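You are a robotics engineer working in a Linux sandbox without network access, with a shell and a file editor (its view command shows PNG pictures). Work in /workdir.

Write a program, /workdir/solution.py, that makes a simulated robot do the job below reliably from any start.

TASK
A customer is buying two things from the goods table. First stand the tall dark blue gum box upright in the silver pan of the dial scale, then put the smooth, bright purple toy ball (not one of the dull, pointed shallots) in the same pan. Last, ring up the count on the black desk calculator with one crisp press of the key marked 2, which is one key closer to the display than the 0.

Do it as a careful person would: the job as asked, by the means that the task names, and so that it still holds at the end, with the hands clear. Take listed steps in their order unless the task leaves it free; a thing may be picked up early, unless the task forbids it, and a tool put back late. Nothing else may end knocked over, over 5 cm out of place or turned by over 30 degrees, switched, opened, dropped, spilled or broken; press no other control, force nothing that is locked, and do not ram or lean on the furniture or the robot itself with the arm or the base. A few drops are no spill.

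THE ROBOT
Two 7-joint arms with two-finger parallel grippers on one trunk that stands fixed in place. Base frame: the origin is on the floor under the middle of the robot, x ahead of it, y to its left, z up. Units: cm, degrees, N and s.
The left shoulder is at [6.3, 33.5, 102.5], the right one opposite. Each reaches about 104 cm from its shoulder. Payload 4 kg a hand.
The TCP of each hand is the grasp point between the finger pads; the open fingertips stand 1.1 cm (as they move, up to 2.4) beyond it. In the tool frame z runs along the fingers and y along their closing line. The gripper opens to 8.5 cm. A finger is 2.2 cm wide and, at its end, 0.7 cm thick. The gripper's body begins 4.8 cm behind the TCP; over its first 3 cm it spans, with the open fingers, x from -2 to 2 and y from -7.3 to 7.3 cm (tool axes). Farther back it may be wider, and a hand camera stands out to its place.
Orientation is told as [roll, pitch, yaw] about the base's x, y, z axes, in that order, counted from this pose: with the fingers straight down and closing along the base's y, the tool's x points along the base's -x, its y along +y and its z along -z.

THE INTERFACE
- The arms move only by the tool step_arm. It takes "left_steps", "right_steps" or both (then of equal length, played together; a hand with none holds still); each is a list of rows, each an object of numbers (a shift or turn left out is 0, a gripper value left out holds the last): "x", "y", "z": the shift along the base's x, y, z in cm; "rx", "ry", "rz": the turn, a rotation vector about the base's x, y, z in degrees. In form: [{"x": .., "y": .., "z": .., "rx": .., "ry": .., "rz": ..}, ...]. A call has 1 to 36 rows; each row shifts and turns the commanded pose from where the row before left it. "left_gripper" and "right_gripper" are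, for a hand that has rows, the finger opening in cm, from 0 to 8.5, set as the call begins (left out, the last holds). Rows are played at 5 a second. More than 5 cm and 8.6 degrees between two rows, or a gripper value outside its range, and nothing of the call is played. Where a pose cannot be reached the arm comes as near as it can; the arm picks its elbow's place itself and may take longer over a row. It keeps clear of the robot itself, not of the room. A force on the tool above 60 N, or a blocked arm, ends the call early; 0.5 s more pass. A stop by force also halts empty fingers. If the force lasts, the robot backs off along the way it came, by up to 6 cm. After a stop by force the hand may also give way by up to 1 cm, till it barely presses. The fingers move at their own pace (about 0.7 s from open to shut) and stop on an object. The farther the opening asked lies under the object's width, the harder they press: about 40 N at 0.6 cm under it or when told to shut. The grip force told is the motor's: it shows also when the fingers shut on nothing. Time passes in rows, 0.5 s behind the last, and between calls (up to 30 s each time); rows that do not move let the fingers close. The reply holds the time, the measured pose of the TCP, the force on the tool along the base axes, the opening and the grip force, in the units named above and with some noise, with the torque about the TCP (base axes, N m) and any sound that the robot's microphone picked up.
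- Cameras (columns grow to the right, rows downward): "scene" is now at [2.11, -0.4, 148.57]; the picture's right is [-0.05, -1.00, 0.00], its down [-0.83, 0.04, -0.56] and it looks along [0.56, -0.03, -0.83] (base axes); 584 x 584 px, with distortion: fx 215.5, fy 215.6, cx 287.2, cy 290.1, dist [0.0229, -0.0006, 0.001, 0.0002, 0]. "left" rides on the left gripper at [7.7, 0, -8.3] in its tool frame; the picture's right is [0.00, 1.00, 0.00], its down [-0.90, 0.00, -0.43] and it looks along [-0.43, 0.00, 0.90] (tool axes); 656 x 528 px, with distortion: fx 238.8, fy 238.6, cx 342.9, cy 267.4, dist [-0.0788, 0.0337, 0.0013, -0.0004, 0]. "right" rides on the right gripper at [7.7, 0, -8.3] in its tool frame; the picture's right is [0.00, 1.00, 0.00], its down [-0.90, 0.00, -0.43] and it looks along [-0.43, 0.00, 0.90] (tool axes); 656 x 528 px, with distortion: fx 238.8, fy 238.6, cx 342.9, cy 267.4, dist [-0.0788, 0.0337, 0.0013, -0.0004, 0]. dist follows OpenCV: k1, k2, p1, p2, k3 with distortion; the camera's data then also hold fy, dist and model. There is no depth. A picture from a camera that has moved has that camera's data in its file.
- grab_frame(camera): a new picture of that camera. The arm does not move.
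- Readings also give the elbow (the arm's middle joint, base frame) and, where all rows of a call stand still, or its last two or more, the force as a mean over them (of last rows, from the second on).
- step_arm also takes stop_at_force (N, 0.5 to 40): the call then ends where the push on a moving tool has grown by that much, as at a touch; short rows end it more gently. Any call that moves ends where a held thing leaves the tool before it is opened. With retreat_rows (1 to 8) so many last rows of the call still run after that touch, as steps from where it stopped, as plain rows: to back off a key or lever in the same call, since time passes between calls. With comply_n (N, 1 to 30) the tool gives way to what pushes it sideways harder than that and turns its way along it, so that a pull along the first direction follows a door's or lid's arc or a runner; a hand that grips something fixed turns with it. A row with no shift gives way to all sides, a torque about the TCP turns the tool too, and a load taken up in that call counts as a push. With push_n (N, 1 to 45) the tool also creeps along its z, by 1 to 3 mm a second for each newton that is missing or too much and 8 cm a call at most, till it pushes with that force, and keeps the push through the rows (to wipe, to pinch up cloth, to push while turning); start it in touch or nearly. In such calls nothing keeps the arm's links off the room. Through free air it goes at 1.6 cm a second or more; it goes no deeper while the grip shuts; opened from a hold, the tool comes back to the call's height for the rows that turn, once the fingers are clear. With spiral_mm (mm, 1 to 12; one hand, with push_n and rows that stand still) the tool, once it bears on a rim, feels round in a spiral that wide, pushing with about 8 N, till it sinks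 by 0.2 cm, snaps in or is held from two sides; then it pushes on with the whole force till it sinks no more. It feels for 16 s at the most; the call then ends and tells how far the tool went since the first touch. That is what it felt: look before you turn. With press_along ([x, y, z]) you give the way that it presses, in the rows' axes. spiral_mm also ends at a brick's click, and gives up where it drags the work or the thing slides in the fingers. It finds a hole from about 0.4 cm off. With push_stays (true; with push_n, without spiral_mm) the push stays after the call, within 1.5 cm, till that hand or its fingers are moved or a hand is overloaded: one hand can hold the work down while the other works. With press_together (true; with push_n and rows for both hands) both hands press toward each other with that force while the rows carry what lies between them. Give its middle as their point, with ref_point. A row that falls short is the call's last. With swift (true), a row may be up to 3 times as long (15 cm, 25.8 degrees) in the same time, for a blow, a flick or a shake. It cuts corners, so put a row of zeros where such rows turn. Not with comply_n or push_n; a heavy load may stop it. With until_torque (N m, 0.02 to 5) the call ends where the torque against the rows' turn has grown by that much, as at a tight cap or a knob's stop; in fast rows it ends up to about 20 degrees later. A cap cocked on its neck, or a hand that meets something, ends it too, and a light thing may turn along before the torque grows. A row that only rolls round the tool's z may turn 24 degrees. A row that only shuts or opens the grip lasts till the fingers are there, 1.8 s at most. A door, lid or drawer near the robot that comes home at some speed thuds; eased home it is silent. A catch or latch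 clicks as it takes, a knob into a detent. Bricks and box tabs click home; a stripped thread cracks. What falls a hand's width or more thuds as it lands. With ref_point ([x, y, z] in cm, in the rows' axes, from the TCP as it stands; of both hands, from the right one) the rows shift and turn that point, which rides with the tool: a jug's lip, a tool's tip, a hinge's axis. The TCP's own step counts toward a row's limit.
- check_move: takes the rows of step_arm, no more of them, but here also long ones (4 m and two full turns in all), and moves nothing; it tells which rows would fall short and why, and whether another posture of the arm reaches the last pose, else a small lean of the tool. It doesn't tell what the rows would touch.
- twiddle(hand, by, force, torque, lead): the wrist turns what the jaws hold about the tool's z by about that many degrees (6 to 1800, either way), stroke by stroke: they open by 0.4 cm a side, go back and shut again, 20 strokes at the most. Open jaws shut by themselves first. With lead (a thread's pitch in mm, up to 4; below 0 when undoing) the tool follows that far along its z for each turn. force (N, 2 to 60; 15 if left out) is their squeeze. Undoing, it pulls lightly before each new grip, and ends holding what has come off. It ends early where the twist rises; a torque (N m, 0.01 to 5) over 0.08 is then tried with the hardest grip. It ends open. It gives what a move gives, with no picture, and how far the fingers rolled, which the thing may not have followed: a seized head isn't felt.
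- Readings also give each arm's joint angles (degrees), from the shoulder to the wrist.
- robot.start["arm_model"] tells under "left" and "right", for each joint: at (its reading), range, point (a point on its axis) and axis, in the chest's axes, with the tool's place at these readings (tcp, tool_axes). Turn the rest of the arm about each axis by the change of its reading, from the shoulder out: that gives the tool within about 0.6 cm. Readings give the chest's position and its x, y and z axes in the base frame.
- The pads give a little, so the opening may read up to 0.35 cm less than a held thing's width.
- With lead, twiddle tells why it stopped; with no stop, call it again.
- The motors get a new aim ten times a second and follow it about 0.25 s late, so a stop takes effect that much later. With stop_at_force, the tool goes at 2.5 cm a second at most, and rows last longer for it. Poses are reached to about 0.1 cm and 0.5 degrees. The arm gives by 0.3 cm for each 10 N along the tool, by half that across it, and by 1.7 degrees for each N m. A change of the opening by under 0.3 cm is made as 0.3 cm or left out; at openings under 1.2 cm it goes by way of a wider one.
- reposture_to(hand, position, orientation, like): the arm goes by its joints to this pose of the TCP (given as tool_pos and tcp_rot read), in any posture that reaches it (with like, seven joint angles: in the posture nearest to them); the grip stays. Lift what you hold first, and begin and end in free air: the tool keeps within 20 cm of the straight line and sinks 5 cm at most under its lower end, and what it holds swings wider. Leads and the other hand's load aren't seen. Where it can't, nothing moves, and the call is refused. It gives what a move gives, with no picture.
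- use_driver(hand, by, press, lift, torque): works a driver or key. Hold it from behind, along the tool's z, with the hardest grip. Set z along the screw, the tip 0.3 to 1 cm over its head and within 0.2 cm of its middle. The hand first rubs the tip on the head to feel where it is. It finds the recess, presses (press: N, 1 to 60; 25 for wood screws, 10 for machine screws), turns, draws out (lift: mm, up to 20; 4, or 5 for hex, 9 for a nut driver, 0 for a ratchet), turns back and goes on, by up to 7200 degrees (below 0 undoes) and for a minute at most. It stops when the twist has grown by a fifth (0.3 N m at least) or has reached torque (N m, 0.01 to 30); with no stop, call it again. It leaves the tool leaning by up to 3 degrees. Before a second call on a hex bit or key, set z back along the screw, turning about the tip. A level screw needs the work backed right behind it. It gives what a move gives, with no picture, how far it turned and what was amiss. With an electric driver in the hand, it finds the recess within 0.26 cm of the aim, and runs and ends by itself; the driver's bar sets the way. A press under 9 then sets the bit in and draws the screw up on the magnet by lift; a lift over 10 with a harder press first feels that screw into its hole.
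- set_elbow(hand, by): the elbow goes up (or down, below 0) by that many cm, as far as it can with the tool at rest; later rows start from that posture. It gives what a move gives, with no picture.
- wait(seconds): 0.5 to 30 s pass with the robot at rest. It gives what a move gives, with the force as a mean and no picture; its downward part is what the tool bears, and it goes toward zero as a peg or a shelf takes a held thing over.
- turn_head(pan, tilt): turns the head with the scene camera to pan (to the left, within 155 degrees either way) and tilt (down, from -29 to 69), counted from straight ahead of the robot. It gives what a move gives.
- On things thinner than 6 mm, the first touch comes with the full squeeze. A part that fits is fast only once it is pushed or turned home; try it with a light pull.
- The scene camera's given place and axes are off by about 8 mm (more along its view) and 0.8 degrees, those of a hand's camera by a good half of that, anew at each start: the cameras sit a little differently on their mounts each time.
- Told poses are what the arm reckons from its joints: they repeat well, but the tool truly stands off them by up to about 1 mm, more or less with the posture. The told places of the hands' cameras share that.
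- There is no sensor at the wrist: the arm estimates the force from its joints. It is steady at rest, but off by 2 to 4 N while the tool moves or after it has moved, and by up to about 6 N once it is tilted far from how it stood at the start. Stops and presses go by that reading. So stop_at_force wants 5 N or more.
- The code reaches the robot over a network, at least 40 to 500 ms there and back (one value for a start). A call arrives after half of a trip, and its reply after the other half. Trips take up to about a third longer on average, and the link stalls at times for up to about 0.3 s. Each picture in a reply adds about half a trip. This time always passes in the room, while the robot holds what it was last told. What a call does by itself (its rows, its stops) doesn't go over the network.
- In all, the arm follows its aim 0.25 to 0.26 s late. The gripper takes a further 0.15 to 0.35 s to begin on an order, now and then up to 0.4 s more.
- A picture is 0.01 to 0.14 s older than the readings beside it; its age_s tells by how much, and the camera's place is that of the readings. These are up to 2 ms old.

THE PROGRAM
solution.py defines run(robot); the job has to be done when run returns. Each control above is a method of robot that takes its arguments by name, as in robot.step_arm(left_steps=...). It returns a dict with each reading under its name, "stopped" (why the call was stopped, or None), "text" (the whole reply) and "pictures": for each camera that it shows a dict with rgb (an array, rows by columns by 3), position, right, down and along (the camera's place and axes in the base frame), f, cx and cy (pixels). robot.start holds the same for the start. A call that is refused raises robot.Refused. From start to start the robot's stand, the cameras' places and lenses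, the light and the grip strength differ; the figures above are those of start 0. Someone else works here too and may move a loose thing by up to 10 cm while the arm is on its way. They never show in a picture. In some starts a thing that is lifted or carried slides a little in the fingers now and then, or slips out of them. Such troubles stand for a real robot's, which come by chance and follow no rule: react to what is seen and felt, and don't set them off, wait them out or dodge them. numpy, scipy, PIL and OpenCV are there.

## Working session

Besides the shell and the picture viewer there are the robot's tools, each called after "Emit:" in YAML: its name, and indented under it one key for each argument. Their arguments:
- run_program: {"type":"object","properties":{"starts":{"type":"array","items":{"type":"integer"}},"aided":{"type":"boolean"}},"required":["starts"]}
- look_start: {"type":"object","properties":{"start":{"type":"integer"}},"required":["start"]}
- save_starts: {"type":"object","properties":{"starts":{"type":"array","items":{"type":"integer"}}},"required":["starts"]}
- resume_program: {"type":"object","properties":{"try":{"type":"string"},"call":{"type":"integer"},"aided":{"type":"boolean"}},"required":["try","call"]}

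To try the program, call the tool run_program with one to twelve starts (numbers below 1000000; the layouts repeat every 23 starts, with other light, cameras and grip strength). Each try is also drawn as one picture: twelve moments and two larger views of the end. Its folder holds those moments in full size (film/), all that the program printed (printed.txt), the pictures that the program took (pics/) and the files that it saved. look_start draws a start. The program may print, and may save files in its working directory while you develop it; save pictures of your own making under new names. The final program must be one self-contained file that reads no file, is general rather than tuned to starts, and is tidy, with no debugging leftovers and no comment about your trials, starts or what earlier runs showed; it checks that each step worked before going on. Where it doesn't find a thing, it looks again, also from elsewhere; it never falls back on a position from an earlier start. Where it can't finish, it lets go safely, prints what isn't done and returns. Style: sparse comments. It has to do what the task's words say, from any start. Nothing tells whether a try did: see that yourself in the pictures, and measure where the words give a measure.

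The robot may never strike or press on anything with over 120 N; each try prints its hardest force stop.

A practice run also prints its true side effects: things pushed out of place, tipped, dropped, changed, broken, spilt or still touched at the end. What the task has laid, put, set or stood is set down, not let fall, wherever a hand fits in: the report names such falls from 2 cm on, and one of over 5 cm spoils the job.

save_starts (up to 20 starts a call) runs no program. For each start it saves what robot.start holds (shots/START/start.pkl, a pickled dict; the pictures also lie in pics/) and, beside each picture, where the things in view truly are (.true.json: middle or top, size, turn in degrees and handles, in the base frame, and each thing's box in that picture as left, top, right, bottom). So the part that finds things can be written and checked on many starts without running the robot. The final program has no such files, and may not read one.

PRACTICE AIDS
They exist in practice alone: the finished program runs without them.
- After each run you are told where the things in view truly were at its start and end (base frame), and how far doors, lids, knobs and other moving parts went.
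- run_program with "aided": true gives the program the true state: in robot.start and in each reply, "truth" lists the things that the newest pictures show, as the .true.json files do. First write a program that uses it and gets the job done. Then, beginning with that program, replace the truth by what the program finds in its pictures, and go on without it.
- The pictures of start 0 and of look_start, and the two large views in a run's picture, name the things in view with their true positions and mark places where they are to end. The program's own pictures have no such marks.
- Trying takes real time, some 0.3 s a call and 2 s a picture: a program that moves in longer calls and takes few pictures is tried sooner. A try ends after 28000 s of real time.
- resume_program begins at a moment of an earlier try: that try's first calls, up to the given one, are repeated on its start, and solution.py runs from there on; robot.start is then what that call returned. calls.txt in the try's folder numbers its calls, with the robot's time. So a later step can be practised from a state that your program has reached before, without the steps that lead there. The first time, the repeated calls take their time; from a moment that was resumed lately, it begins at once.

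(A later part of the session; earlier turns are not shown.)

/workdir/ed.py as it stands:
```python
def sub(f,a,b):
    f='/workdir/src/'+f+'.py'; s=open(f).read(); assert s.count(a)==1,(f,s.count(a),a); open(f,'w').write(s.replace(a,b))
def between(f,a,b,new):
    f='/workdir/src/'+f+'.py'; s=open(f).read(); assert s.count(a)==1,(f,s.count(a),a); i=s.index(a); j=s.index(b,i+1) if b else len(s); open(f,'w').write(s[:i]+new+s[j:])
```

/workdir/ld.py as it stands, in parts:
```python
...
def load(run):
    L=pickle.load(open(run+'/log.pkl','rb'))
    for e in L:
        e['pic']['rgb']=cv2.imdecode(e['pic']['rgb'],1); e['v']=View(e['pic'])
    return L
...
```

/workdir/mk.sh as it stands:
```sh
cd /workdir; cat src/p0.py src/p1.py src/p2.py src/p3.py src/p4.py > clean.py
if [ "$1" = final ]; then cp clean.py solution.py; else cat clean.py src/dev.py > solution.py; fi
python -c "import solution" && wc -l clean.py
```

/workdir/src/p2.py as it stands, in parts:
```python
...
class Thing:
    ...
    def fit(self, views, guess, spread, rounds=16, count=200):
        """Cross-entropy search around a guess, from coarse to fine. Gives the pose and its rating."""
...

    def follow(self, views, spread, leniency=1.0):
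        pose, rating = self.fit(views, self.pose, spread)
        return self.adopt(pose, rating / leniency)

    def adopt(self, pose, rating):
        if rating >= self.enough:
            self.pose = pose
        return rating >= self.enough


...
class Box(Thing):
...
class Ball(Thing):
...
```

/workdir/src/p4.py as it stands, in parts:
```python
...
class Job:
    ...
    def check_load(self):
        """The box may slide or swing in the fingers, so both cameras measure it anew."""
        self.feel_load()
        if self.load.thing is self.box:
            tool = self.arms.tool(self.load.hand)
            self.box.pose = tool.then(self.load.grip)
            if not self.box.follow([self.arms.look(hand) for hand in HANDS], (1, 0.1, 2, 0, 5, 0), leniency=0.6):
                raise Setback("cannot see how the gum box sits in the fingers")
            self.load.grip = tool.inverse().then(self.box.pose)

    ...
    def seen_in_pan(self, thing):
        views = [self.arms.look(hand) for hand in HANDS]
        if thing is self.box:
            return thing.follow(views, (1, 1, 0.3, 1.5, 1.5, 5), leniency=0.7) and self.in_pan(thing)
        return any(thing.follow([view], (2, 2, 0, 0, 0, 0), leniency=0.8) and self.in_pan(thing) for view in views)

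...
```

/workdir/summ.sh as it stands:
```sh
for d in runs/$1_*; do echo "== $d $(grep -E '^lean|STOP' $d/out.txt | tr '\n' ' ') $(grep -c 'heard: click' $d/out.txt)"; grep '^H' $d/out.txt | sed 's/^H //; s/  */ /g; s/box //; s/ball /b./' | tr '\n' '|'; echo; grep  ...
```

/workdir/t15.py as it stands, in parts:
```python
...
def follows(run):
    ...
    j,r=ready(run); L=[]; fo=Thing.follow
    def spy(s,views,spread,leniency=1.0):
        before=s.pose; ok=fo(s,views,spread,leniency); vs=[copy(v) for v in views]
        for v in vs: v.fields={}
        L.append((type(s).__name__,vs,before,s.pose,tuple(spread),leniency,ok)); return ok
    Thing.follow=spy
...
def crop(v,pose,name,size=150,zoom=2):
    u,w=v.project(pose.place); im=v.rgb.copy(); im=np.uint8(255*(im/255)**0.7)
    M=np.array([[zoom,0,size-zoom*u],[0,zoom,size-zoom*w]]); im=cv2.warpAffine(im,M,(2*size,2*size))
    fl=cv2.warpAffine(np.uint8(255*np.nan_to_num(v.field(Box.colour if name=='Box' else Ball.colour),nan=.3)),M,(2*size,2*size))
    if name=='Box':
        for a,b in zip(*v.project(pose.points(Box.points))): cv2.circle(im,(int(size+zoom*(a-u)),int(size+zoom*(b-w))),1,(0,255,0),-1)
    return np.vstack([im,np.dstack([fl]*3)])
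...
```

View /workdir/v/a.png

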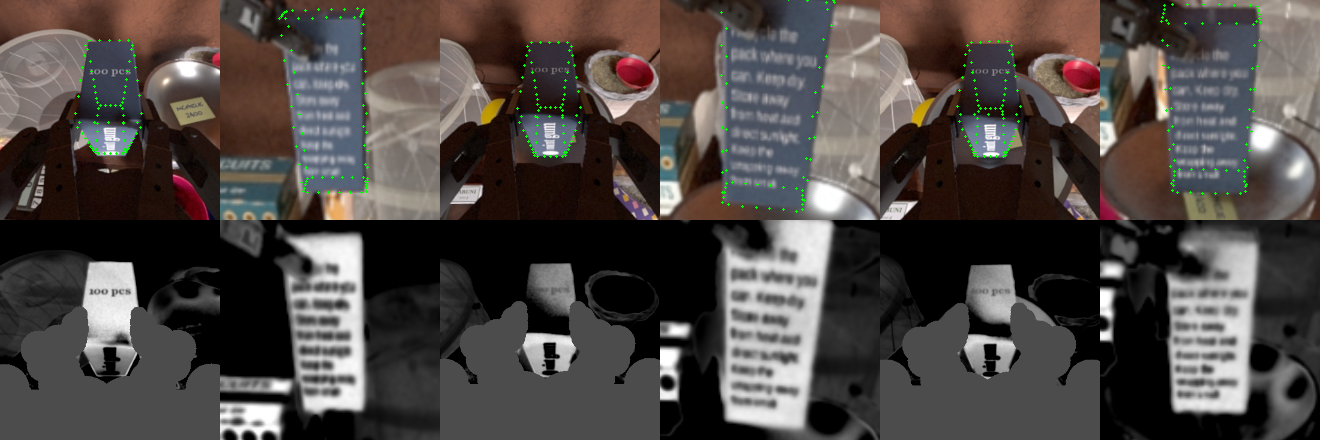

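```bash
cd /workdir && export OMP_NUM_THREADS=1 OPENBLAS_NUM_THREADS=1 && cat > t17.py <<'E'
from t15 import *
ims=[]
for s in range(100,108):
    L=follows('runs/024_start%d'%s); o=[]
    ball=[l for l in L if l[0]=='Ball' and l[5]==0.8]; box=[l for l in L if l[0]=='Box' and l[5]==0.7]
    if s in (100,102,105): ims+=[crop(v,ball[-1][3],'Ball',110,z) for v,z in zip(box[1][1],(3,1.2))]
    for tag,vs in (('with',box[1][1]),('without',box[0][1])):
        o+=[tag]+['%.2f'%Ball().fit([v],ball[0][2],(2,2,0,0,0,0))[1] for v in vs]
    held=[l for l in L if l[0]=='Box' and l[5]==0.6]
    o+=['box absent from pan %.2f'%Box().fit(held[0][1],box[0][2],box[0][4])[1]]
    print(s,*o)
cv2.imwrite('v/a.png',np.hstack(ims)[...,::-1])
E
python t17.py
```

```text
100 with 0.32 0.46 without 0.04 0.04 box absent from pan 0.08
101 with 0.50 0.49 without 0.02 0.03 box absent from pan 0.07
102 with 0.29 0.49 without 0.03 0.05 box absent from pan 0.07
103 with 0.46 0.44 without 0.03 0.05 box absent from pan 0.09
104 with 0.45 0.44 without 0.02 0.05 box absent from pan 0.08
105 with 0.24 0.42 without 0.03 0.04 box absent from pan 0.07
106 with 0.36 0.44 without 0.02 0.05 box absent from pan 0.09
107 with 0.35 0.44 without 0.00 0.05 box absent from pan 0.07
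```

View /workdir/v/a.png

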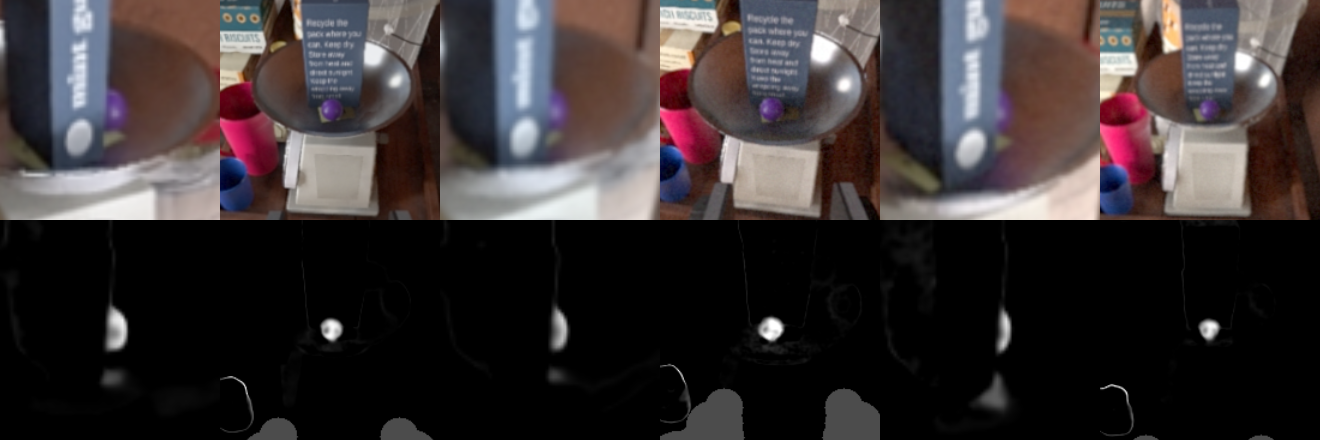

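```bash
cd /workdir && cat > e2.py <<'E'
from ed import *
sub('p2','''    def follow(self, views, spread, leniency=1.0):
        pose, rating = self.fit(views, self.pose, spread)
        return self.adopt(pose, rating / leniency)
''','''    def follow(self, views, spread, half_hidden=False):
        """Looks for it near its last pose. Tells whether it is there."""
        pose, rating = self.fit(views, self.pose, spread)
        return self.adopt(pose, 2 * rating if half_hidden else rating)
''')
sub('p4','(1, 0.1, 2, 0, 5, 0), leniency=0.6)','(1, 0.1, 2, 0, 5, 0), half_hidden=True)')
sub('p4','1.5, 1.5, 5), leniency=0.7)','1.5, 1.5, 5), half_hidden=True)')
sub('p4','(2, 2, 0, 0, 0, 0), leniency=0.8)','(2, 2, 0, 0, 0, 0), half_hidden=True)')
E
python e2.py && sed -i 's/leniency=1.0/half_hidden=False/; s/spread,leniency)/spread,half_hidden)/; s/tuple(spread),leniency/tuple(spread),half_hidden/' t15.py && rm runs/024_*/follows.pkl && sh mk.sh && df -h /workdir | tail -1
```

```text
1167 clean.py
/dev/vda        252G  4.3G   77G   6% /
```

Emit:
run_program:
  starts: [108,109,110,111,112,113,114,115,116,117,118,119]

```text
start 108: the program ran to its end; ended at 218 s after 113 calls; force stops 0; side effects: none; picture: runs/025_start108/film.png
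truly, at the start (base frame, cm): mint gum box middle [80.5, -7.0, 69.7], turned -134.0 degrees; scale pan middle [70.6, -24.5, 89.7], turned -136.0 degrees; toy ball middle [55.2, -19.4, 63.2], turned -138.0 degrees; calculator two key middle [84.3, 13.6, 63.4], slid to -0.0 (shut 0.0, open 0.2)
truly, at the end (base frame, cm): mint gum box middle [71.1, -24.0, 95.6], turned -134.0 degrees; scale pan middle [70.6, -24.5, 89.6], turned -136.0 degrees; toy ball middle [66.9, -28.9, 89.0], turned -134.0 degrees; calculator two key middle [84.5, 13.6, 63.4], slid to -0.0 (shut 0.0, open 0.2); price card middle [70.6, -24.4, 87.3], its own corners [[70.6, -19.1, 87.3], [65.8, -26.8, 87.3], [70.5, -29.7, 87.3], [75.3, -22.1, 87.3]], 100% lying open
truly, parts that move: calculator two key slides from 0 (shut) to 2 (open) mm: -0 at the start, -0 to -0 on the way, -0 at the end; scale needle turns from -60 (shut) to 420 (open) degrees: -0.1 at the start, -0.1 to 17.2 on the way, 11 at the end; calculator clear key slides from 0 (shut) to 2 (open) mm: -0 at the start, -0 to -0 on the way, -0 at the end; calculator zero key slides from 0 (shut) to 2 (open) mm: -0 at the start, -0 to -0 on the way, -0 at the end; calculator one key slides from 0 (shut) to 2 (open) mm: -0 at the start, -0 to -0 on the way, -0 at the end; calculator plus key slides from 0 (shut) to 2 (open) mm: -0 at the start, -0 to -0 on the way, -0 at the end; calculator equals key slides from 0 (shut) to 2 (open) mm: -0 at the start, -0 to -0 on the way, -0 at the end; scale platform slides from -2 (shut) to 16 (open) mm: -0 at the start, -0 to -0 on the way, -0 at the end

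start 109: the program ran to its end; ended at 226 s after 115 calls; force stops 0; side effects: none; picture: runs/025_start109/film.png
truly, at the start (base frame, cm): mint gum box middle [80.4, 1.7, 69.7], turned -126.0 degrees; scale pan middle [73.0, -17.0, 89.7], turned -128.0 degrees; toy ball middle [57.1, -14.2, 63.2], turned -130.0 degrees; calculator two key middle [81.2, 22.6, 63.4], slid to -0.0 (shut 0.0, open 0.2)
truly, at the end (base frame, cm): mint gum box middle [73.3, -16.5, 95.6], turned -125.0 degrees; scale pan middle [73.0, -17.0, 89.6], turned -128.0 degrees; toy ball middle [69.6, -21.9, 89.0], turned -137.0 degrees; calculator two key middle [81.2, 22.6, 63.4], slid to -0.0 (shut 0.0, open 0.2)
truly, parts that move: calculator two key slides from 0 (shut) to 2 (open) mm: -0 at the start, -0 to -0 on the way, -0 at the end; scale needle turns from -60 (shut) to 420 (open) degrees: -0.1 at the start, -0.1 to 17.7 on the way, 11 at the end; calculator clear key slides from 0 (shut) to 2 (open) mm: -0 at the start, -0 to -0 on the way, -0 at the end; calculator zero key slides from 0 (shut) to 2 (open) mm: -0 at the start, -0 to -0 on the way, -0 at the end; calculator plus key slides from 0 (shut) to 2 (open) mm: -0 at the start, -0 to -0 on the way, -0 at the end; calculator equals key slides from 0 (shut) to 2 (open) mm: -0 at the start, -0 to -0 on the way, -0 at the end; scale platform slides from -2 (shut) to 16 (open) mm: -0 at the start, -0 to -0 on the way, -0 at the end; ribbed bucket handle turns from 0 (shut) to 120 (open) degrees: -0 at the start, -0 to -0 on the way, -0 at the end

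start 110: the program ran to its end; ended at 226 s after 115 calls; force stops 0; side effects: none; picture: runs/025_start110/film.png
truly, at the start (base frame, cm): mint gum box middle [82.1, -4.1, 69.7], turned -135.0 degrees; scale pan middle [72.1, -21.5, 89.7], turned -137.0 degrees; toy ball middle [56.7, -16.4, 63.2], turned -139.0 degrees; calculator two key middle [86.1, 16.4, 63.4], slid to -0.0 (shut 0.0, open 0.2); price card middle [72.1, -21.5, 87.4], its own corners [[72.2, -16.2, 87.3], [67.4, -23.8, 87.3], [72.1, -26.8, 87.3], [76.9, -19.3, 87.3]], 100% lying open
truly, at the end (base frame, cm): mint gum box middle [72.7, -21.0, 95.6], turned -134.0 degrees; scale pan middle [72.1, -21.5, 89.6], turned -137.0 degrees; toy ball middle [68.8, -24.3, 89.0], turned -139.0 degrees; calculator two key middle [86.1, 16.5, 63.4], slid to -0.0 (shut 0.0, open 0.2); price card middle [72.1, -21.5, 87.3], its own corners [[72.2, -16.2, 87.3], [67.3, -23.8, 87.3], [72.0, -26.8, 87.3], [76.9, -19.2, 87.3]], 100% lying open
truly, parts that move: calculator two key slides from 0 (shut) to 2 (open) mm: -0 at the start, -0 to -0 on the way, -0 at the end; scale needle turns from -60 (shut) to 420 (open) degrees: -0.1 at the start, -0.1 to 17.1 on the way, 11.1 at the end; calculator clear key slides from 0 (shut) to 2 (open) mm: -0 at the start, -0 to -0 on the way, -0 at the end; calculator zero key slides from 0 (shut) to 2 (open) mm: -0 at the start, -0 to -0 on the way, -0 at the end; calculator one key slides from 0 (shut) to 2 (open) mm: -0 at the start, -0 to -0 on the way, -0 at the end; calculator plus key slides from 0 (shut) to 2 (open) mm: -0 at the start, -0 to -0 on the way, -0 at the end; calculator equals key slides from 0 (shut) to 2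 (open) mm: -0 at the start, -0 to -0 on the way, -0 at the end; scale platform slides from -2 (shut) to 16 (open) mm: -0 at the start, -0 to -0 on the way, -0 at the end

start 111: the program ran to its end; ended at 219 s after 116 calls; force stops 0; side effects: none; picture: runs/025_start111/film.png
truly, at the start (base frame, cm): mint gum box middle [79.0, -9.3, 69.7], turned -135.0 degrees; scale pan middle [69.1, -26.7, 89.7], turned -137.0 degrees; toy ball middle [53.7, -21.6, 63.2], turned -139.0 degrees; calculator two key middle [82.9, 11.3, 63.4], slid to -0.0 (shut 0.0, open 0.2)
truly, at the end (base frame, cm): mint gum box middle [69.5, -26.3, 95.6], turned -136.0 degrees; scale pan middle [69.1, -26.7, 89.6], turned -137.0 degrees; toy ball middle [64.8, -29.9, 89.0], turned -150.0 degrees; calculator two key middle [83.0, 11.3, 63.4], slid to -0.0 (shut 0.0, open 0.2); price card middle [69.1, -26.8, 87.3], its own corners [[69.2, -21.5, 87.3], [64.3, -29.1, 87.3], [69.0, -32.1, 87.3], [73.9, -24.5, 87.3]], 100% lying open; zero screw middle [75.4, -33.5, 78.4], turned to -0.0 degrees (shut -90.0, open 90.0)
truly, parts that move: calculator two key slides from 0 (shut) to 2 (open) mm: -0 at the start, -0 to -0 on the way, -0 at the end; scale needle turns from -60 (shut) to 420 (open) degrees: -0.1 at the start, -0.1 to 14.4 on the way, 11 at the end; calculator clear key slides from 0 (shut) to 2 (open) mm: -0 at the start, -0 to -0 on the way, -0 at the end; calculator one key slides from 0 (shut) to 2 (open) mm: -0 at the start, -0 to -0 on the way, -0 at the end; calculator zero key slides from 0 (shut) to 2 (open) mm: -0 at the start, -0 to -0 on the way, -0 at the end; calculator four key slides from 0 (shut) to 2 (open) mm: -0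 at the start, -0 to -0 on the way, -0 at the end; calculator equals key slides from 0 (shut) to 2 (open) mm: -0 at the start, -0 to -0 on the way, -0 at the end; calculator plus key slides from 0 (shut) to 2 (open) mm: -0 at the start, -0 to -0 on the way, -0 at the end

start 112: the program ran to its end; ended at 199 s after 116 calls; force stops 0; side effects: none; picture: runs/025_start112/film.png
truly, at the start (base frame, cm): mint gum box middle [83.0, -7.9, 69.7], turned -136.0 degrees; scale pan middle [72.6, -25.1, 89.7], turned -138.0 degrees; toy ball middle [57.3, -19.7, 63.2], turned -140.0 degrees; calculator two key middle [87.2, 12.6, 63.4], slid to -0.0 (shut 0.0, open 0.2)
truly, at the end (base frame, cm): mint gum box middle [73.1, -24.6, 95.6], turned -135.0 degrees; scale pan middle [72.6, -25.1, 89.6], turned -138.0 degrees; toy ball middle [68.6, -28.5, 89.0], turned -152.0 degrees; calculator two key middle [87.3, 12.6, 63.4], slid to -0.0 (shut 0.0, open 0.2); price card middle [72.7, -25.2, 87.3], its own corners [[72.8, -19.9, 87.3], [67.8, -27.3, 87.3], [72.5, -30.5, 87.3], [77.5, -23.0, 87.3]], 100% lying open
truly, parts that move: calculator two key slides from 0 (shut) to 2 (open) mm: -0 at the start, -0 to -0 on the way, -0 at the end; scale needle turns from -60 (shut) to 420 (open) degrees: -0.1 at the start, -0.1 to 16 on the way, 11 at the end; calculator clear key slides from 0 (shut) to 2 (open) mm: -0 at the start, -0 to -0 on the way, -0 at the end; calculator zero key slides from 0 (shut) to 2 (open) mm: -0 at the start, -0 to -0 on the way, -0 at the end; calculator one key slides from 0 (shut) to 2 (open) mm: -0 at the start, -0 to -0 on the way, -0 at the end; calculator plus key slides from 0 (shut) to 2 (open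) mm: -0 at the start, -0 to -0 on the way, -0 at the end; calculator equals key slides from 0 (shut) to 2 (open) mm: -0 at the start, -0 to -0 on the way, -0 at the end; scale platform slides from -2 (shut) to 16 (open) mm: -0 at the start, -0 to -0 on the way, -0 at the end

start 113: the program ran to its end; ended at 215 s after 113 calls; force stops 0; side effects: none; picture: runs/025_start113/film.png
truly, at the start (base frame, cm): mint gum box middle [81.7, -10.0, 69.7], turned -138.0 degrees; scale pan middle [70.8, -26.9, 89.7], turned -140.0 degrees; toy ball middle [55.7, -21.0, 63.2], turned -142.0 degrees; calculator two key middle [86.6, 10.3, 63.4], slid to -0.0 (shut 0.0, open 0.2)
truly, at the end (base frame, cm): mint gum box middle [71.1, -26.5, 95.6], turned -137.0 degrees; scale pan middle [70.8, -26.9, 89.6], turned -140.0 degrees; toy ball middle [67.0, -29.8, 89.0], turned -146.0 degrees; calculator two key middle [86.7, 10.3, 63.4], slid to -0.0 (shut 0.0, open 0.2); price card middle [70.8, -26.9, 87.3], its own corners [[71.1, -21.6, 87.3], [65.9, -29.0, 87.3], [70.5, -32.2, 87.3], [75.7, -24.9, 87.3]], 100% lying open; zero screw middle [76.7, -34.0, 78.4], turned to -0.0 degrees (shut -90.0, open 90.0)
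truly, parts that move: calculator two key slides from 0 (shut) to 2 (open) mm: -0 at the start, -0 to -0 on the way, -0 at the end; scale needle turns from -60 (shut) to 420 (open) degrees: -0.1 at the start, -0.1 to 17 on the way, 11 at the end; calculator clear key slides from 0 (shut) to 2 (open) mm: -0 at the start, -0 to -0 on the way, -0 at the end; calculator one key slides from 0 (shut) to 2 (open) mm: -0 at the start, -0 to -0 on the way, -0 at the end; calculator zero key slides from 0 (shut) to 2 (open) mm: -0 at the start, -0 to -0 on the way, -0 at the end; calculator plus key slides from 0 (shut) to 2 (open) mm: -0 at the start, -0 to -0 on the way, -0 at the end; calculator equals key slides from 0 (shut) to 2 (open) mm: -0 at the start, -0 to -0 on the way, -0 at the end; scale platform slides from -2 (shut) to 16 (open) mm: -0 at the start, -0 to -0 on the way, -0 at the end

start 114: the program ran to its end; ended at 192 s after 113 calls; force stops 0; side effects: none; picture: runs/025_start114/film.png
truly, at the start (base frame, cm): mint gum box middle [80.4, -3.0, 69.7], turned -132.0 degrees; scale pan middle [71.3, -20.9, 89.7], turned -134.0 degrees; toy ball middle [55.6, -16.6, 63.2], turned -136.0 degrees; calculator two key middle [83.2, 17.8, 63.4], slid to -0.0 (shut 0.0, open 0.2)
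truly, at the end (base frame, cm): mint gum box middle [71.7, -20.4, 95.6], turned -131.0 degrees; scale pan middle [71.3, -20.9, 89.6], turned -134.0 degrees; toy ball middle [67.2, -25.0, 89.0], turned -148.0 degrees; calculator two key middle [83.3, 17.8, 63.4], slid to -0.0 (shut 0.0, open 0.2); price card middle [71.3, -20.8, 87.3], its own corners [[71.1, -15.5, 87.3], [66.6, -23.3, 87.3], [71.5, -26.1, 87.3], [75.9, -18.2, 87.3]], 100% lying open
truly, parts that move: calculator two key slides from 0 (shut) to 2 (open) mm: -0 at the start, -0 to -0 on the way, -0 at the end; scale needle turns from -60 (shut) to 420 (open) degrees: -0.1 at the start, -0.1 to 15.4 on the way, 11 at the end; calculator clear key slides from 0 (shut) to 2 (open) mm: -0 at the start, -0 to -0 on the way, -0 at the end; calculator zero key slides from 0 (shut) to 2 (open) mm: -0 at the start, -0 to -0 on the way, -0 at the end; calculator plus key slides from 0 (shut) to 2 (open) mm: -0 at the start, -0 to -0 on the way, -0 at the end; calculator equals key slides from 0 (shut) to 2 (open) mm: -0 at the start, -0 to -0 on the way, -0 at the end; scale platform slides from -2 (shut) to 16 (open) mm: -0 at the start, -0 to -0 on the way, -0 at the end; ribbed bucket handle turns from 0 (shut) to 120 (open) degrees: -0 at the start, -0 to -0 on the way, -0 at the end

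start 115: the program ran to its end; ended at 121 s after 71 calls; force stops 0; side effects: none; picture: runs/025_start115/film.png
truly, at the start (base frame, cm): mint gum box middle [82.4, -4.3, 69.7], turned -130.0 degrees; scale pan middle [73.8, -22.5, 89.7], turned -132.0 degrees; toy ball middle [58.0, -18.6, 63.2], turned -134.0 degrees; calculator two key middle [84.6, 16.5, 63.4], slid to -0.0 (shut 0.0, open 0.2)
truly, at the end (base frame, cm): mint gum box middle [74.2, -22.4, 95.6], turned -129.0 degrees; scale pan middle [73.8, -22.5, 89.6], turned -132.0 degrees; toy ball middle [58.0, -18.6, 63.2], turned -134.0 degrees; price card middle [73.8, -22.5, 87.3], its own corners [[73.4, -17.2, 87.3], [69.2, -25.2, 87.3], [74.1, -27.8, 87.3], [78.4, -19.9, 87.3]], 100% lying open; jug middle [62.2, -4.6, 71.4], turned -22.0 degrees
truly, parts that move: calculator two key slides from 0 (shut) to 2 (open) mm: -0 at the start, -0 to -0 on the way, -0 at the end; scale needle turns from -60 (shut) to 420 (open) degrees: -0.1 at the start, -0.1 to -0.1 on the way, -0.1 at the end; calculator clear key slides from 0 (shut) to 2 (open) mm: -0 at the start, -0 to -0 on the way, -0 at the end; calculator zero key slides from 0 (shut) to 2 (open) mm: -0 at the start, -0 to -0 on the way, -0 at the end; calculator one key slides from 0 (shut) to 2 (open) mm: -0 at the start, -0 to -0 on the way, -0 at the end; calculator plus key slides from 0 (shut) to 2 (open) mm: -0 at the start, -0 to -0 on the way, -0 at the end; scale platform slides from -2 (shut) to 16 (open) mm: -0 at the start, -0 to -0 on the way, -0 at the end; calculator equals key slides from 0 (shut) to 2 (open) mm: -0 at the start, -0 to -0 on the way, -0 at the end
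Stopped: the left arm did not reach its pose. Not done: stand the gum box in the pan; put the toy ball in the pan; press the 2 once.
The hands could not withdraw: the left arm did not reach its pose.

start 116: the program ran to its end; ended at 231 s after 115 calls; force stops 0; side effects: none; picture: runs/025_start116/film.png
truly, at the start (base frame, cm): mint gum box middle [79.9, -3.7, 69.7], turned -131.0 degrees; scale pan middle [71.1, -21.8, 89.7], turned -133.0 degrees; toy ball middle [55.4, -17.7, 63.2], turned -135.0 degrees; calculator two key middle [82.3, 17.1, 63.4], slid to -0.0 (shut 0.0, open 0.2); price card middle [71.1, -21.8, 87.4], its own corners [[70.8, -16.5, 87.3], [66.5, -24.4, 87.3], [71.4, -27.1, 87.3], [75.7, -19.2, 87.3]], 100% lying open
truly, at the end (base frame, cm): mint gum box middle [71.4, -21.2, 95.6], turned -130.0 degrees; scale pan middle [71.1, -21.8, 89.6], turned -133.0 degrees; toy ball middle [67.4, -26.2, 89.0], turned -134.0 degrees; calculator two key middle [82.3, 17.1, 63.4], slid to -0.0 (shut 0.0, open 0.2); price card middle [71.1, -21.9, 87.3], its own corners [[70.8, -16.6, 87.3], [66.5, -24.5, 87.3], [71.4, -27.2, 87.3], [75.7, -19.3, 87.3]], 100% lying open
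truly, parts that move: calculator two key slides from 0 (shut) to 2 (open) mm: -0 at the start, -0 to -0 on the way, -0 at the end; scale needle turns from -60 (shut) to 420 (open) degrees: -0.1 at the start, -0.1 to 17.8 on the way, 11 at the end; calculator clear key slides from 0 (shut) to 2 (open) mm: -0 at the start, -0 to -0 on the way, -0 at the end; calculator zero key slides from 0 (shut) to 2 (open) mm: -0 at the start, -0 to -0 on the way, -0 at the end; calculator one key slides from 0 (shut) to 2 (open) mm: -0 at the start, -0 to -0 on the way, -0 at the end; calculator equals key slides from 0 (shut) to 2 (open) mm: -0 at the start, -0 to -0 on the way, -0 at the end; calculator plus key slides from 0 (shut) to 2 (open) mm: -0 at the start, -0 to -0 on the way, -0 at the end; scale platform slides from -2 (shut) to 16 (open) mm: -0 at the start, -0 to -0 on the way, -0 at the end

start 117: the program ran to its end; ended at 211 s after 113 calls; force stops 0; side effects: none; picture: runs/025_start117/film.png
truly, at the start (base frame, cm): mint gum box middle [82.3, -2.1, 69.7], turned -133.0 degrees; scale pan middle [72.9, -19.8, 89.7], turned -135.0 degrees; toy ball middle [57.4, -15.2, 63.2], turned -137.0 degrees; calculator two key middle [85.5, 18.6, 63.4], slid to -0.0 (shut 0.0, open 0.2); price card middle [72.9, -19.8, 87.4], its own corners [[72.8, -14.5, 87.3], [68.2, -22.3, 87.3], [73.0, -25.1, 87.3], [77.7, -17.4, 87.3]], 100% lying open
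truly, at the end (base frame, cm): mint gum box middle [73.4, -19.4, 95.6], turned -130.0 degrees; scale pan middle [72.9, -19.8, 89.6], turned -135.0 degrees; toy ball middle [68.4, -24.4, 89.0], turned -120.0 degrees; calculator two key middle [85.6, 18.6, 63.4], slid to -0.0 (shut 0.0, open 0.2); price card middle [72.9, -19.8, 87.3], its own corners [[72.8, -14.5, 87.3], [68.2, -22.2, 87.3], [73.0, -25.1, 87.3], [77.6, -17.4, 87.3]], 100% lying open
truly, parts that move: calculator two key slides from 0 (shut) to 2 (open) mm: -0 at the start, -0 to -0 on the way, -0 at the end; scale needle turns from -60 (shut) to 420 (open) degrees: -0.1 at the start, -0.1 to 16.7 on the way, 11 at the end; calculator clear key slides from 0 (shut) to 2 (open) mm: -0 at the start, -0 to -0 on the way, -0 at the end; calculator zero key slides from 0 (shut) to 2 (open) mm: -0 at the start, -0 to -0 on the way, -0 at the end; calculator equals key slides from 0 (shut) to 2 (open) mm: -0 at the start, -0 to -0 on the way, -0 at the end; calculator plus key slides from 0 (shut) to 2 (open) mm: -0 at the start, -0 to -0 on the way, -0 at the end; scale platform slides from -2 (shut) to 16 (open) mm: -0 at the start, -0 to -0 on the way, -0 at the end; ribbed bucket handle turns from 0 (shut) to 120 (open) degrees: -0 at the start, -0 to -0 on the way, -0 at the end

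start 118: the program ran to its end; ended at 240 s after 115 calls; force stops 0; side effects: none; picture: runs/025_start118/film.png
truly, at the start (base frame, cm): mint gum box middle [82.3, 5.5, 69.7], turned -125.0 degrees; scale pan middle [75.5, -13.4, 89.7], turned -127.0 degrees; toy ball middle [59.5, -11.1, 63.2], turned -129.0 degrees; calculator two key middle [82.5, 26.5, 63.4], slid to -0.0 (shut 0.0, open 0.2); price card middle [75.5, -13.4, 87.4], its own corners [[74.7, -8.2, 87.3], [71.2, -16.5, 87.3], [76.4, -18.6, 87.3], [79.9, -10.3, 87.3]], 100% lying open
truly, at the end (base frame, cm): mint gum box middle [76.1, -12.9, 95.6], turned -123.0 degrees; scale pan middle [75.6, -13.4, 89.6], turned -127.0 degrees; toy ball middle [72.9, -17.5, 89.0], turned -136.0 degrees; calculator two key middle [82.5, 26.4, 63.4], slid to -0.0 (shut 0.0, open 0.2)
truly, parts that move: calculator two key slides from 0 (shut) to 2 (open) mm: -0 at the start, -0 to -0 on the way, -0 at the end; scale needle turns from -60 (shut) to 420 (open) degrees: -0.1 at the start, -0.1 to 17.1 on the way, 11 at the end; calculator plus key slides from 0 (shut) to 2 (open) mm: -0 at the start, -0 to -0 on the way, -0 at the end; calculator equals key slides from 0 (shut) to 2 (open) mm: -0 at the start, -0 to -0 on the way, -0 at the end; scale platform slides from -2 (shut) to 16 (open) mm: -0 at the start, -0 to -0 on the way, -0 at the end; calculator zero key slides from 0 (shut) to 2 (open) mm: -0 at the start, -0 to -0 on the way, -0 at the end; ribbed bucket handle turns from 0 (shut) to 120 (open) degrees: -0 at the start, -0 to -0 on the way, -0 at the end; zero screw turns from -90 (shut) to 90 (open) degrees: -0 at the start, -0 to -0 on the way, -0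 at the end

start 119: the program ran to its end; ended at 202 s after 115 calls; force stops 0; side effects: none; picture: runs/025_start119/film.png
truly, at the start (base frame, cm): mint gum box middle [79.8, 2.5, 69.7], turned -127.0 degrees; scale pan middle [72.2, -16.1, 89.7], turned -129.0 degrees; toy ball middle [56.3, -13.1, 63.2], turned -131.0 degrees; calculator two key middle [80.9, 23.4, 63.4], slid to -0.0 (shut 0.0, open 0.2)
truly, at the end (base frame, cm): mint gum box middle [72.7, -15.5, 95.6], turned -126.0 degrees; scale pan middle [72.2, -16.1, 89.6], turned -129.0 degrees; toy ball middle [69.7, -19.6, 89.0], turned -123.0 degrees; calculator two key middle [81.0, 23.4, 63.4], slid to -0.0 (shut 0.0, open 0.2)
truly, parts that move: calculator two key slides from 0 (shut) to 2 (open) mm: -0 at the start, -0 to -0 on the way, -0 at the end; scale needle turns from -60 (shut) to 420 (open) degrees: -0.1 at the start, -0.1 to 15.3 on the way, 11.1 at the end; calculator zero key slides from 0 (shut) to 2 (open) mm: -0 at the start, -0 to -0 on the way, -0 at the end; calculator clear key slides from 0 (shut) to 2 (open) mm: -0 at the start, -0 to -0 on the way, -0 at the end; calculator plus key slides from 0 (shut) to 2 (open) mm: -0 at the start, -0 to -0 on the way, -0 at the end; calculator equals key slides from 0 (shut) to 2 (open) mm: -0 at the start, -0 to -0 on the way, -0 at the end; scale platform slides from -2 (shut) to 16 (open) mm: -0 at the start, -0 to 0.4 on the way, 0.4 at the end; ribbed bucket handle turns from 0 (shut) to 120 (open) degrees: -0 at the start, -0 to -0 on the way, -0 at the end
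```

```bash
cd /workdir && python sm.py 025 | cut -c1-200; tail -n 26 runs/025_start115/out.txt | cut -c1-330
```

```text
start108 LOC Box.52 Pan.55 Pan.55 Box.58 Pan.48 Pan.48 Bal.36 D0 click D2
start109 LOC Box.53 Pan.56 Pan.56 Box.56 Pan.53 Pan.53 Bal.36 Box.52 D0 click D2
start110 LOC Pan.53 Pan.53 Pan.48 Pan.48 Bal.33 D0 click D2
start111 LOC Pan.57 Pan.57 short Pan.48 Pan.48 Bal.40 D0 click D2
start112 LOC Box.52 Pan.57 Pan.57 short Pan.50 Pan.50 Bal.46 D0 click D2
start113 LOC Pan.56 Pan.49 Pan.48 Pan.48 Bal.36 D0 click D2
start114 LOC Pan.55 Pan.55 Pan.51 Pan.51 Bal.47 D0 click D2
start115 LOC Pan.57 Pan.57 <S the left arm did not reach its pose> <S the left arm did not reach its pose> <S the left arm did not reach its pose>
   >> Stopped: the left arm did not reach its pose. Not done: stand the gum box in the pan; put the toy ball in the pan; press the 2 once.
The hands could not withdraw: the left arm did not reach its pose.
start116 LOC Box.51 Box.50 Pan.58 Pan.58 Box.52 Pan.51 Pan.51 Bal.33 D0 click D2
start117 LOC Pan.54 Pan.54 Pan.50 Pan.50 Bal.44 D0 click D2
start118 LOC Box.41 Box.50 Pan.56 Pan.56 Box.54 Pan.50 Pan.50 Bal.33 D0 click D2
start119 LOC Box.58 Pan.55 Pan.55 Pan.53 Pan.53 Bal.30 D0 click D2
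R 9 3 ('left', '[ 71.5 -19.8 98.4]', 'az -39 tilt 56', '[0. 0. 4.]', 'gap 0.00')
  m l 3 [ 56. 28. 110.] [-43  28 -23  93 -54  73 114] 7.04 0.0 t 78.3 
  m l 13 [78.7 -1.4 81.1] [  17   60   -2   81 -133   22  150] 7.04 0.1 t 81.8 
F Box 1 0.77 [82.2 -3.9 69.8] tilt 0
F Box 1 0.80 [82.3 -3.9 69.4] tilt 0
  m l 19 [79.6 -1.7 72. ] [  19   71    1   75 -138   28  153] 7.04 0.1 t 86.7 
  m l 3 [79.7 -1.7 72.1] [  19   71    1   75 -137   28  152] 4.71 12.6 t 89.0 
  m l 23 [ 79.2 -2.6 106.4] [  -7   55  -64   68 -114  -28  159] 4.71 12.9 t 95.7 
F Box 2 0.75 [ 81.8 -4.9 103.7] tilt 0
  m l 10 [ 71.5 -19.6 107. ] [  17   50  -48   64 -107  -30  134] 4.71 13.6 t 99.0 
F Box 2 0.60 [ 74.1 -21.9 104.2] tilt 0
F Pan 1 0.57 [ 73.3 -22.6 92. ] tilt 0
F Pan 1 0.57 [ 73.3 -22.6 92. ] tilt 0
  m l 14 [ 71.4 -19.6 100.5] [ 20  52 -39  69 -96 -22 119] 4.71 13.0 t 103.9 
F Box 2 0.63 [ 74.1 -21.8 97.7] tilt 1
  m l 3 [ 71.5 -19.8 99.6] [ 20  52 -39  69 -96 -22 120] 4.71 12.4 t 105.7 
  m l 27 [ 71.5 -19.8 97.9] [ 21  53 -37  70 -92 -20 114] 4.71 13.1 t 110.2 stopped in row 19 (left hand): the force on the tool changed by as much as 
  m l 3 [ 71.5 -19.8 97.8] [ 20  53 -37  70 -93 -20 116] 7.01 0.0 t 112.7 
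  m l 5 [ 67.7 -16.7 101.2] [ 18  45 -37  80 -91 -19 109] 7.01 0.1 t 114.3 
F Box 2 0.80 [ 74.2 -22.1 95.1] tilt 1
  m l 15 [ 59.  16.5 108.9] [ -28   98 -150  102  -86  -90  175] 7.01 0.1 t 119.1  left hand out of reach, approached as far as the arm can: row 12 (row 12: joint 7 at its end (1 is at the shoulder); short by 0.4 cm and 0.0 degrees)
S the left arm did not reach its pose
  m l 3 [ 58.9 16.6 108.9] [ -28   98 -150  102  -87  -90  175] 7.01 0.0 t 120.0  left hand out of reach, approached as far as the arm can: row 1 (row 1: joint 7 at its end (1 is at the shoulder); short by 3.9 cm and 3.0 degrees)
S the left arm did not reach its pose
  m l 3 [ 58.5 17.4 109. ] [ -24  100 -157  102  -84  -97  175] 7.01 0.1 t 121.4  left hand out of reach, approached as far as the arm can: row 1 (row 1: joint 7 at its end (1 is at the shoulder); short by 3.0 cm and 3.0 degrees)
S the left arm did not reach its pose
```

```bash
cd /workdir && cat > jl.py <<'E'
import sys,glob,re,pickle,numpy as np
st=pickle.load(open('runs/025_start115/rec.pkl','rb'))[0][2]; M=st['arm_model']
R={h[0]:np.array([j['range'] for j in (M[h]['joints'] if 'joints' in M[h] else M[h])]) for h in('left','right')}
if len(sys.argv)>2: print(R['l'].tolist(),R['r'].tolist())
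for d in sorted(glob.glob('runs/%s_*'%sys.argv[1])):
    best={}
    for l in open(d+'/out.txt'):
        m=re.match(r'  m (\w) \d+ \[(.*?)\] \[(.*?)\] (\S+)',l)
        if m:
            h=m[1]; q=np.array(m[3].split(),int); g=np.minimum(q-R[h][:,0],R[h][:,1]-q); t=float(re.search(r' t (\S+)',l)[1])
            if t>8 and g.min()<best.get(h,(999,))[0]: best[h]=(int(g.min()),'j%d'%(g.argmin()+1),[int(float(x)) for x in m[2].split()],m[4])
    print(d[14:],*[f'{h}:{v}'.replace("'",'').replace(' ','') for h,v in sorted(best.items())])
E
python jl.py '02[45]' r; grep -h "  m l" runs/025_start114/out.txt | cut -c1-75 | tail -n 24; grep -h "  c " runs/025_start11[12]/out.txt
```

```text
  m l 7 [ 39.  10. 111.9] [ 23   6 -17  87   6  77 -26] 8.53 0.1 t 30.8 
  m l 3 [ 45.9  4. 108. ] [ 24  11 -18  92  11  56 -20] 8.53 0.2 t 32.1 
  m l 5 [ 62.1 -4. 107.9] [ 24  29 -16  71  15  48 -13] 8.53 0.0 t 34.0 
  m l 6 [ 72. 14. 106.] [  9  32 -12  67  10  50  -7] 8.53 0.0 t 36.0 
  m l 5 [ 58.  27.9 108. ] [ -3  12 -11  91   4  51  -4] 8.53 0.1 t 38.5 
  m l 11 [ 56.  27.9 110. ] [-62  42 -62  90 -28  60  96] 8.53 0.1 t 72.2 
  m l 3 [ 56. 28. 110.] [-62  42 -62  90 -28  60  96] 7.05 0.0 t 77.6 
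  m l 13 [77.  0.3 81.2] [-10  74 -55  85 -34 -18  90] 7.05 0.0 t 81.0 
  m l 19 [77.6 -0.6 72.3] [-10  86 -57  79 -25 -19  91] 7.05 0.1 t 85.8 
  m l 3 [77.7 -0.6 72.3] [-10  86 -57  79 -25 -19  91] 4.72 21.5 t 87.5 
  m l 24 [ 77.1 -0.7 108.2] [ 17  36   0  73 -49  25  61] 4.72 20.9 t 94.5 
  m l 10 [ 69. -18. 107.] [ 45  38  14  73 -42  16  37] 4.72 21.6 t 97.8 
  m l 14 [ 69. -17.9 100.4] [ 39  42   2  77 -43   6  44] 4.72 20.9 t 101.9
  m l 2 [ 69. -17.9 99.6] [ 37  42  -1  78 -43   3  45] 4.72 21.5 t 103.4 
  m l 27 [ 69. -18.  98.1] [ 35  44  -4  79 -42   0  46] 4.72 21.3 t 107.4 
  m l 3 [ 69. -18.  98.1] [ 35  44  -4  79 -42   0  46] 7.08 0.0 t 109.0 
  m l 5 [ 65.2 -14.7 101.5] [ 32  36  -8  88 -41  -1  46] 7.08 0.0 t 110.5 
  m l 14 [ 55.9 28. 110. ] [-62  42 -63  90 -27  60  95] 7.08 0.1 t 114.9 
  m l 3 [ 55.9 28. 109.9] [-62  42 -63  90 -27  60  95] 0.0 38.4 t 179.7 
  m l 12 [78. 19. 72.9] [ 10  60   0  83 -56   0  57] 0.0 38.4 t 183.1 
  m l 5 [82.6 17.9 67.7] [ 16  70  10  69 -62   8  55] 0.0 38.7 t 185.0 
  m l 8 [82.6 18. 67.9] [ 15  70   9  70 -61   7  55] 0.0 38.5 t 187.1  hea
  m l 5 [78. 18.9 72.8] [  9  60  -1  83 -59   0  60] 0.0 38.4 t 188.7 
  m l 12 [ 56.  28.1 110.1] [-63  43 -66  90 -25  59  93] 0.0 38.4 t 192.2 
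  c right hand would fall short: row 1 (row 1: joint 4, 5, 7 at its end (1 is at the shoulder); short by 6.0 cm and 38.0 degrees; another posture of the arm reaches the last pose)
  c right hand would fall short: row 1 (row 1: joint 4, 7 at its end (1 is at the shoulder); short by 4.4 cm and 26.0 degrees; another posture of the arm reaches the last pose)Traceback (most recent call last):
  File "/workdir/jl.py", line 3, in <module>
    R={h[0]:np.array([j['range'] for j in (M[h]['joints'] if 'joints' in M[h] else M[h])]) for h in('left','right')}
                      ~^^^^^^^^^
TypeError: string indices must be integers, not 'str'
```

```bash
cd /workdir && python - <<'E'
import pickle
M=pickle.load(open('runs/025_start115/rec.pkl','rb'))[0][2]['arm_model']['left']
print({k:(v if not isinstance(v,list) or len(v)<4 else v[0]) for k,v in M.items()}); print(M.get('range'))
E
```

```text
{'at': 37.51, 'range': [-175.0, 175.0], 'point': [6.0, 33.0, -12.84], 'axis': [0.0, 0.0, -1.0], 'slides': False, 'tcp': [37.06, 7.0, 14.61], 'tool_axes': [[-1.0, -0.0027, -0.0003], [-0.0027, 1.0, -0.0017], [0.0003, -0.0017, -1.0]]}
[[-175.0, 175.0], [-126.0, 126.0], [-175.0, 175.0], [2.0, 145.0], [-175.0, 175.0], [-117.0, 117.0], [-175.0, 175.0]]
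```

```bash
cd /workdir && sed -i "s/^R=.*/R={h[0]:np.array(M[h]['range']) for h in('left','right')}/" jl.py && python jl.py '02[45]'; for s in 108 109 110 111 112 113 115 116; do grep -h "  m l.* 5[56]\.[0-9]* 2[78]\.[0-9]* 1[01]" runs/025_start$s/out.txt | grep -o "\] \[[^]]*\]" | tr -s ' ' | tr -d '\n' | cut -c1-200; done
```

```text
100 l:(33,j2,[80,-4,72],7.04) r:(7,j4,[49,-24,75],8.51)
101 l:(38,j2,[82,-6,72],7.04) r:(1,j5,[48,-19,76],8.51)
102 l:(21,j7,[74,-5,81],7.04) r:(5,j7,[46,-29,75],8.52)
103 l:(40,j6,[38,10,112],8.5) r:(5,j7,[51,-29,74],8.5)
104 l:(11,j7,[82,2,106],4.76) r:(9,j4,[50,-16,75],8.52)
105 l:(24,j7,[76,7,81],7.04) r:(10,j4,[46,-11,76],8.51)
106 l:(16,j7,[76,1,109],4.74) r:(9,j4,[47,-16,77],8.51)
107 l:(20,j2,[73,8,72],7.03) r:(17,j4,[48,-16,77],8.5)
108 l:(20,j7,[78,-5,109],4.72) r:(9,j4,[48,-23,77],8.53)
109 l:(22,j7,[77,3,72],7.04) r:(10,j4,[46,-13,75],8.53)
110 l:(31,j2,[79,-2,72],7.04) r:(10,j4,[48,-23,76],8.53)
111 l:(24,j2,[76,-6,72],7.04) r:(0,j6,[45,-31,74],8.51)
112 l:(11,j7,[79,-5,108],4.75) r:(6,j5,[47,-16,76],8.53)
113 l:(40,j6,[38,10,112],8.51) r:(6,j4,[47,-21,77],8.51)
114 l:(40,j6,[39,10,111],8.53) r:(9,j4,[47,-19,77],8.53)
115 l:(0,j7,[59,16,108],7.01) r:(34,j6,[44,-27,112],8.53)
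116 l:(22,j7,[76,0,80],7.04) r:(0,j7,[47,-27,73],8.52)
117 l:(12,j7,[79,0,106],4.72) r:(8,j4,[46,-14,76],8.5)
118 l:(22,j7,[78,8,81],7.03) r:(10,j4,[50,-17,75],8.5)
119 l:(25,j7,[76,4,106],4.72) r:(10,j4,[48,-20,76],8.52)
] [-59 40 -56 88 -32 64 100]
] [-42 27 -22 94 -55 73 115]] [-42 27 -22 94 -55 73 115]] [-57 33 -48 93 -41 62 105]
] [ 3 15 -4 80 3 69 -8]] [ 3 15 -4 80 3 69 -8]] [-63 43 -65 90 -26 58 93]] [-63 43 -65 90 -26 58 94]] [-67 52 -80 91 -9 54 79]] [-67 52 -80 90 -9 54 79]
] [11 14 6 81 0 69 -4]] [11 14 6 81 0 69 -4]] [-50 36 -40 86 -41 72 107]] [-50 35 -40 86 -41 72 107]] [-48 34 -35 86 -44 74 108]
] [11 15 7 80 0 69 -5]] [11 15 7 80 0 69 -5]] [-54 35 -45 90 -41 67 106]] [-54 35 -45 90 -41 67 106]
] [ 2 15 -4 80 3 69 -8]] [ 2 15 -4 80 3 69 -8]] [-61 44 -63 87 -26 62 95]] [-64 48 -71 88 -18 60 89]] [-63 48 -71 88 -17 60 88]
] [23 15 23 81 -5 69 0]] [-43 28 -23 93 -54 73 114]
] [-47 31 -32 90 -48 72 111]] [-64 47 -71 90 -19 57 88]
```

```bash
cd /workdir && for s in 025_start111 025_start116 024_start101 025_start114; do echo $s; awk '/^R 130/{f=1} f&&/  m r|  c /{print}' runs/$s/out.txt | sed 's/\] [0-9.]* [0-9.]* t.*/]/' | tr -s ' ' | uniq -f3 | sed -n '1,7p;9,11p' | cut -c1-80; done
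```

```text
025_start111
 m r 12 [ 48.1 -23. 78.6] [ 43 39 42 130 -96 25 93]
 m r 4 [ 47.1 -26.6 77.5] [ 31 50 54 137 -108 61 144]
 m r 7 [ 45.6 -20.2 77.5] [ 65 46 47 137 -143 20 97]
 c right hand would fall short: row 1 (row 1: joint 4, 5, 7 at its end (1 is at 
 m r 10 [ 48.7 -30.8 75.9] [ -3 51 30 122 -88 63 167]
 m r 3 [ 45.7 -31.1 74.1] [ 11 83 64 135 -108 117 175]
 m r 3 [ 45.6 -31.1 74. ] [ 11 83 64 135 -108 117 175]
 m r 6 [ 52.5 -23.3 70.2] [ 37 75 64 124 -114 84 140]
 m r 12 [ 53.4 -22.1 64.7] [ 37 82 58 120 -123 83 141]
 m r 22 [ 50.9 -24.6 96.5] [ 50 45 95 117 -76 88 118]
025_start116
 m r 11 [ 50. -19.4 78.6] [ 36 36 26 124 -86 15 84]
 m r 3 [ 48.1 -21.8 77.4] [ 37 45 43 137 -121 45 137]
 m r 8 [ 48.2 -13.6 77.4] [ 66 46 32 117 -152 -13 79]
 m r 12 [ 49. -26. 75.9] [ 24 65 60 131 -105 89 159]
 m r 2 [ 47.9 -27.6 73.8] [ 11 73 52 131 -108 101 175]
 m r 3 [ 47.9 -27.7 73.8] [ 11 73 52 131 -108 101 175]
 m r 3 [ 52.9 -21.2 78.2] [ 37 59 62 126 -106 76 139]
 m r 13 [ 55. -18. 64.5] [ 37 77 49 118 -126 75 144]
 m r 3 [ 55. -18. 64.5] [ 36 77 49 118 -126 75 144]
 m r 22 [ 53.1 -20.9 96.4] [ 51 35 80 117 -78 72 113]
024_start101
 m r 10 [ 53.5 -22.1 79. ] [ 29 37 24 119 -71 15 68]
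 m r 2 [ 51.1 -22.7 77.8] [ 39 42 37 134 -133 32 128]
 m r 7 [ 55.1 -27.9 77.8] [ 12 47 35 112 -81 54 140]
 m r 4 [ 50.8 -27.1 76.2] [ 10 50 30 135 -120 59 163]
 m r 7 [ 48.8 -19. 76.2] [ 68 55 44 137 -174 27 117]
 m r 11 [ 56.4 -23.9 77.1] [ 24 59 52 119 -104 76 146]
 m r 5 [ 57.6 -22.9 70.2] [ 23 68 46 115 -113 75 149]
 m r 3 [ 58.9 -21.3 64.8] [ 23 75 43 109 -119 74 150]
 m r 22 [ 56.3 -23.8 96.6] [ 35 35 67 111 -78 74 119]
 m r 17 [ 71.1 -29.9 98.9] [ 21 47 64 79 -79 80 96]
025_start114
 m r 13 [ 50.2 -18.3 78.8] [ 21 34 4 123 -56 3 56]
 m r 2 [ 47.9 -19.2 77.6] [ -5 43 -31 136 -36 -31 43]
 m r 7 [ 52.2 -23.9 77.6] [-33 50 -39 114 3 14 72]
 m r 13 [ 48.5 -12.7 77.7] [ 27 45 -23 115 -99 -45 36]
 m r 12 [ 49.5 -24.9 76. ] [-44 58 -42 127 26 -9 50]
 m r 3 [ 49.5 -24.9 76. ] [-44 58 -42 127 26 -8 50]
 m r 7 [ 54.1 -18.3 70.2] [-21 61 -30 120 15 -16 45]
 m r 3 [ 55.4 -16.9 64.6] [-17 69 -28 115 14 -21 48]
 m r 22 [ 53.1 -19.9 96.4] [-46 30 -62 114 6 22 39]
 m r 17 [ 67.5 -24.4 98.9] [-34 39 -50 87 10 35 34]
```

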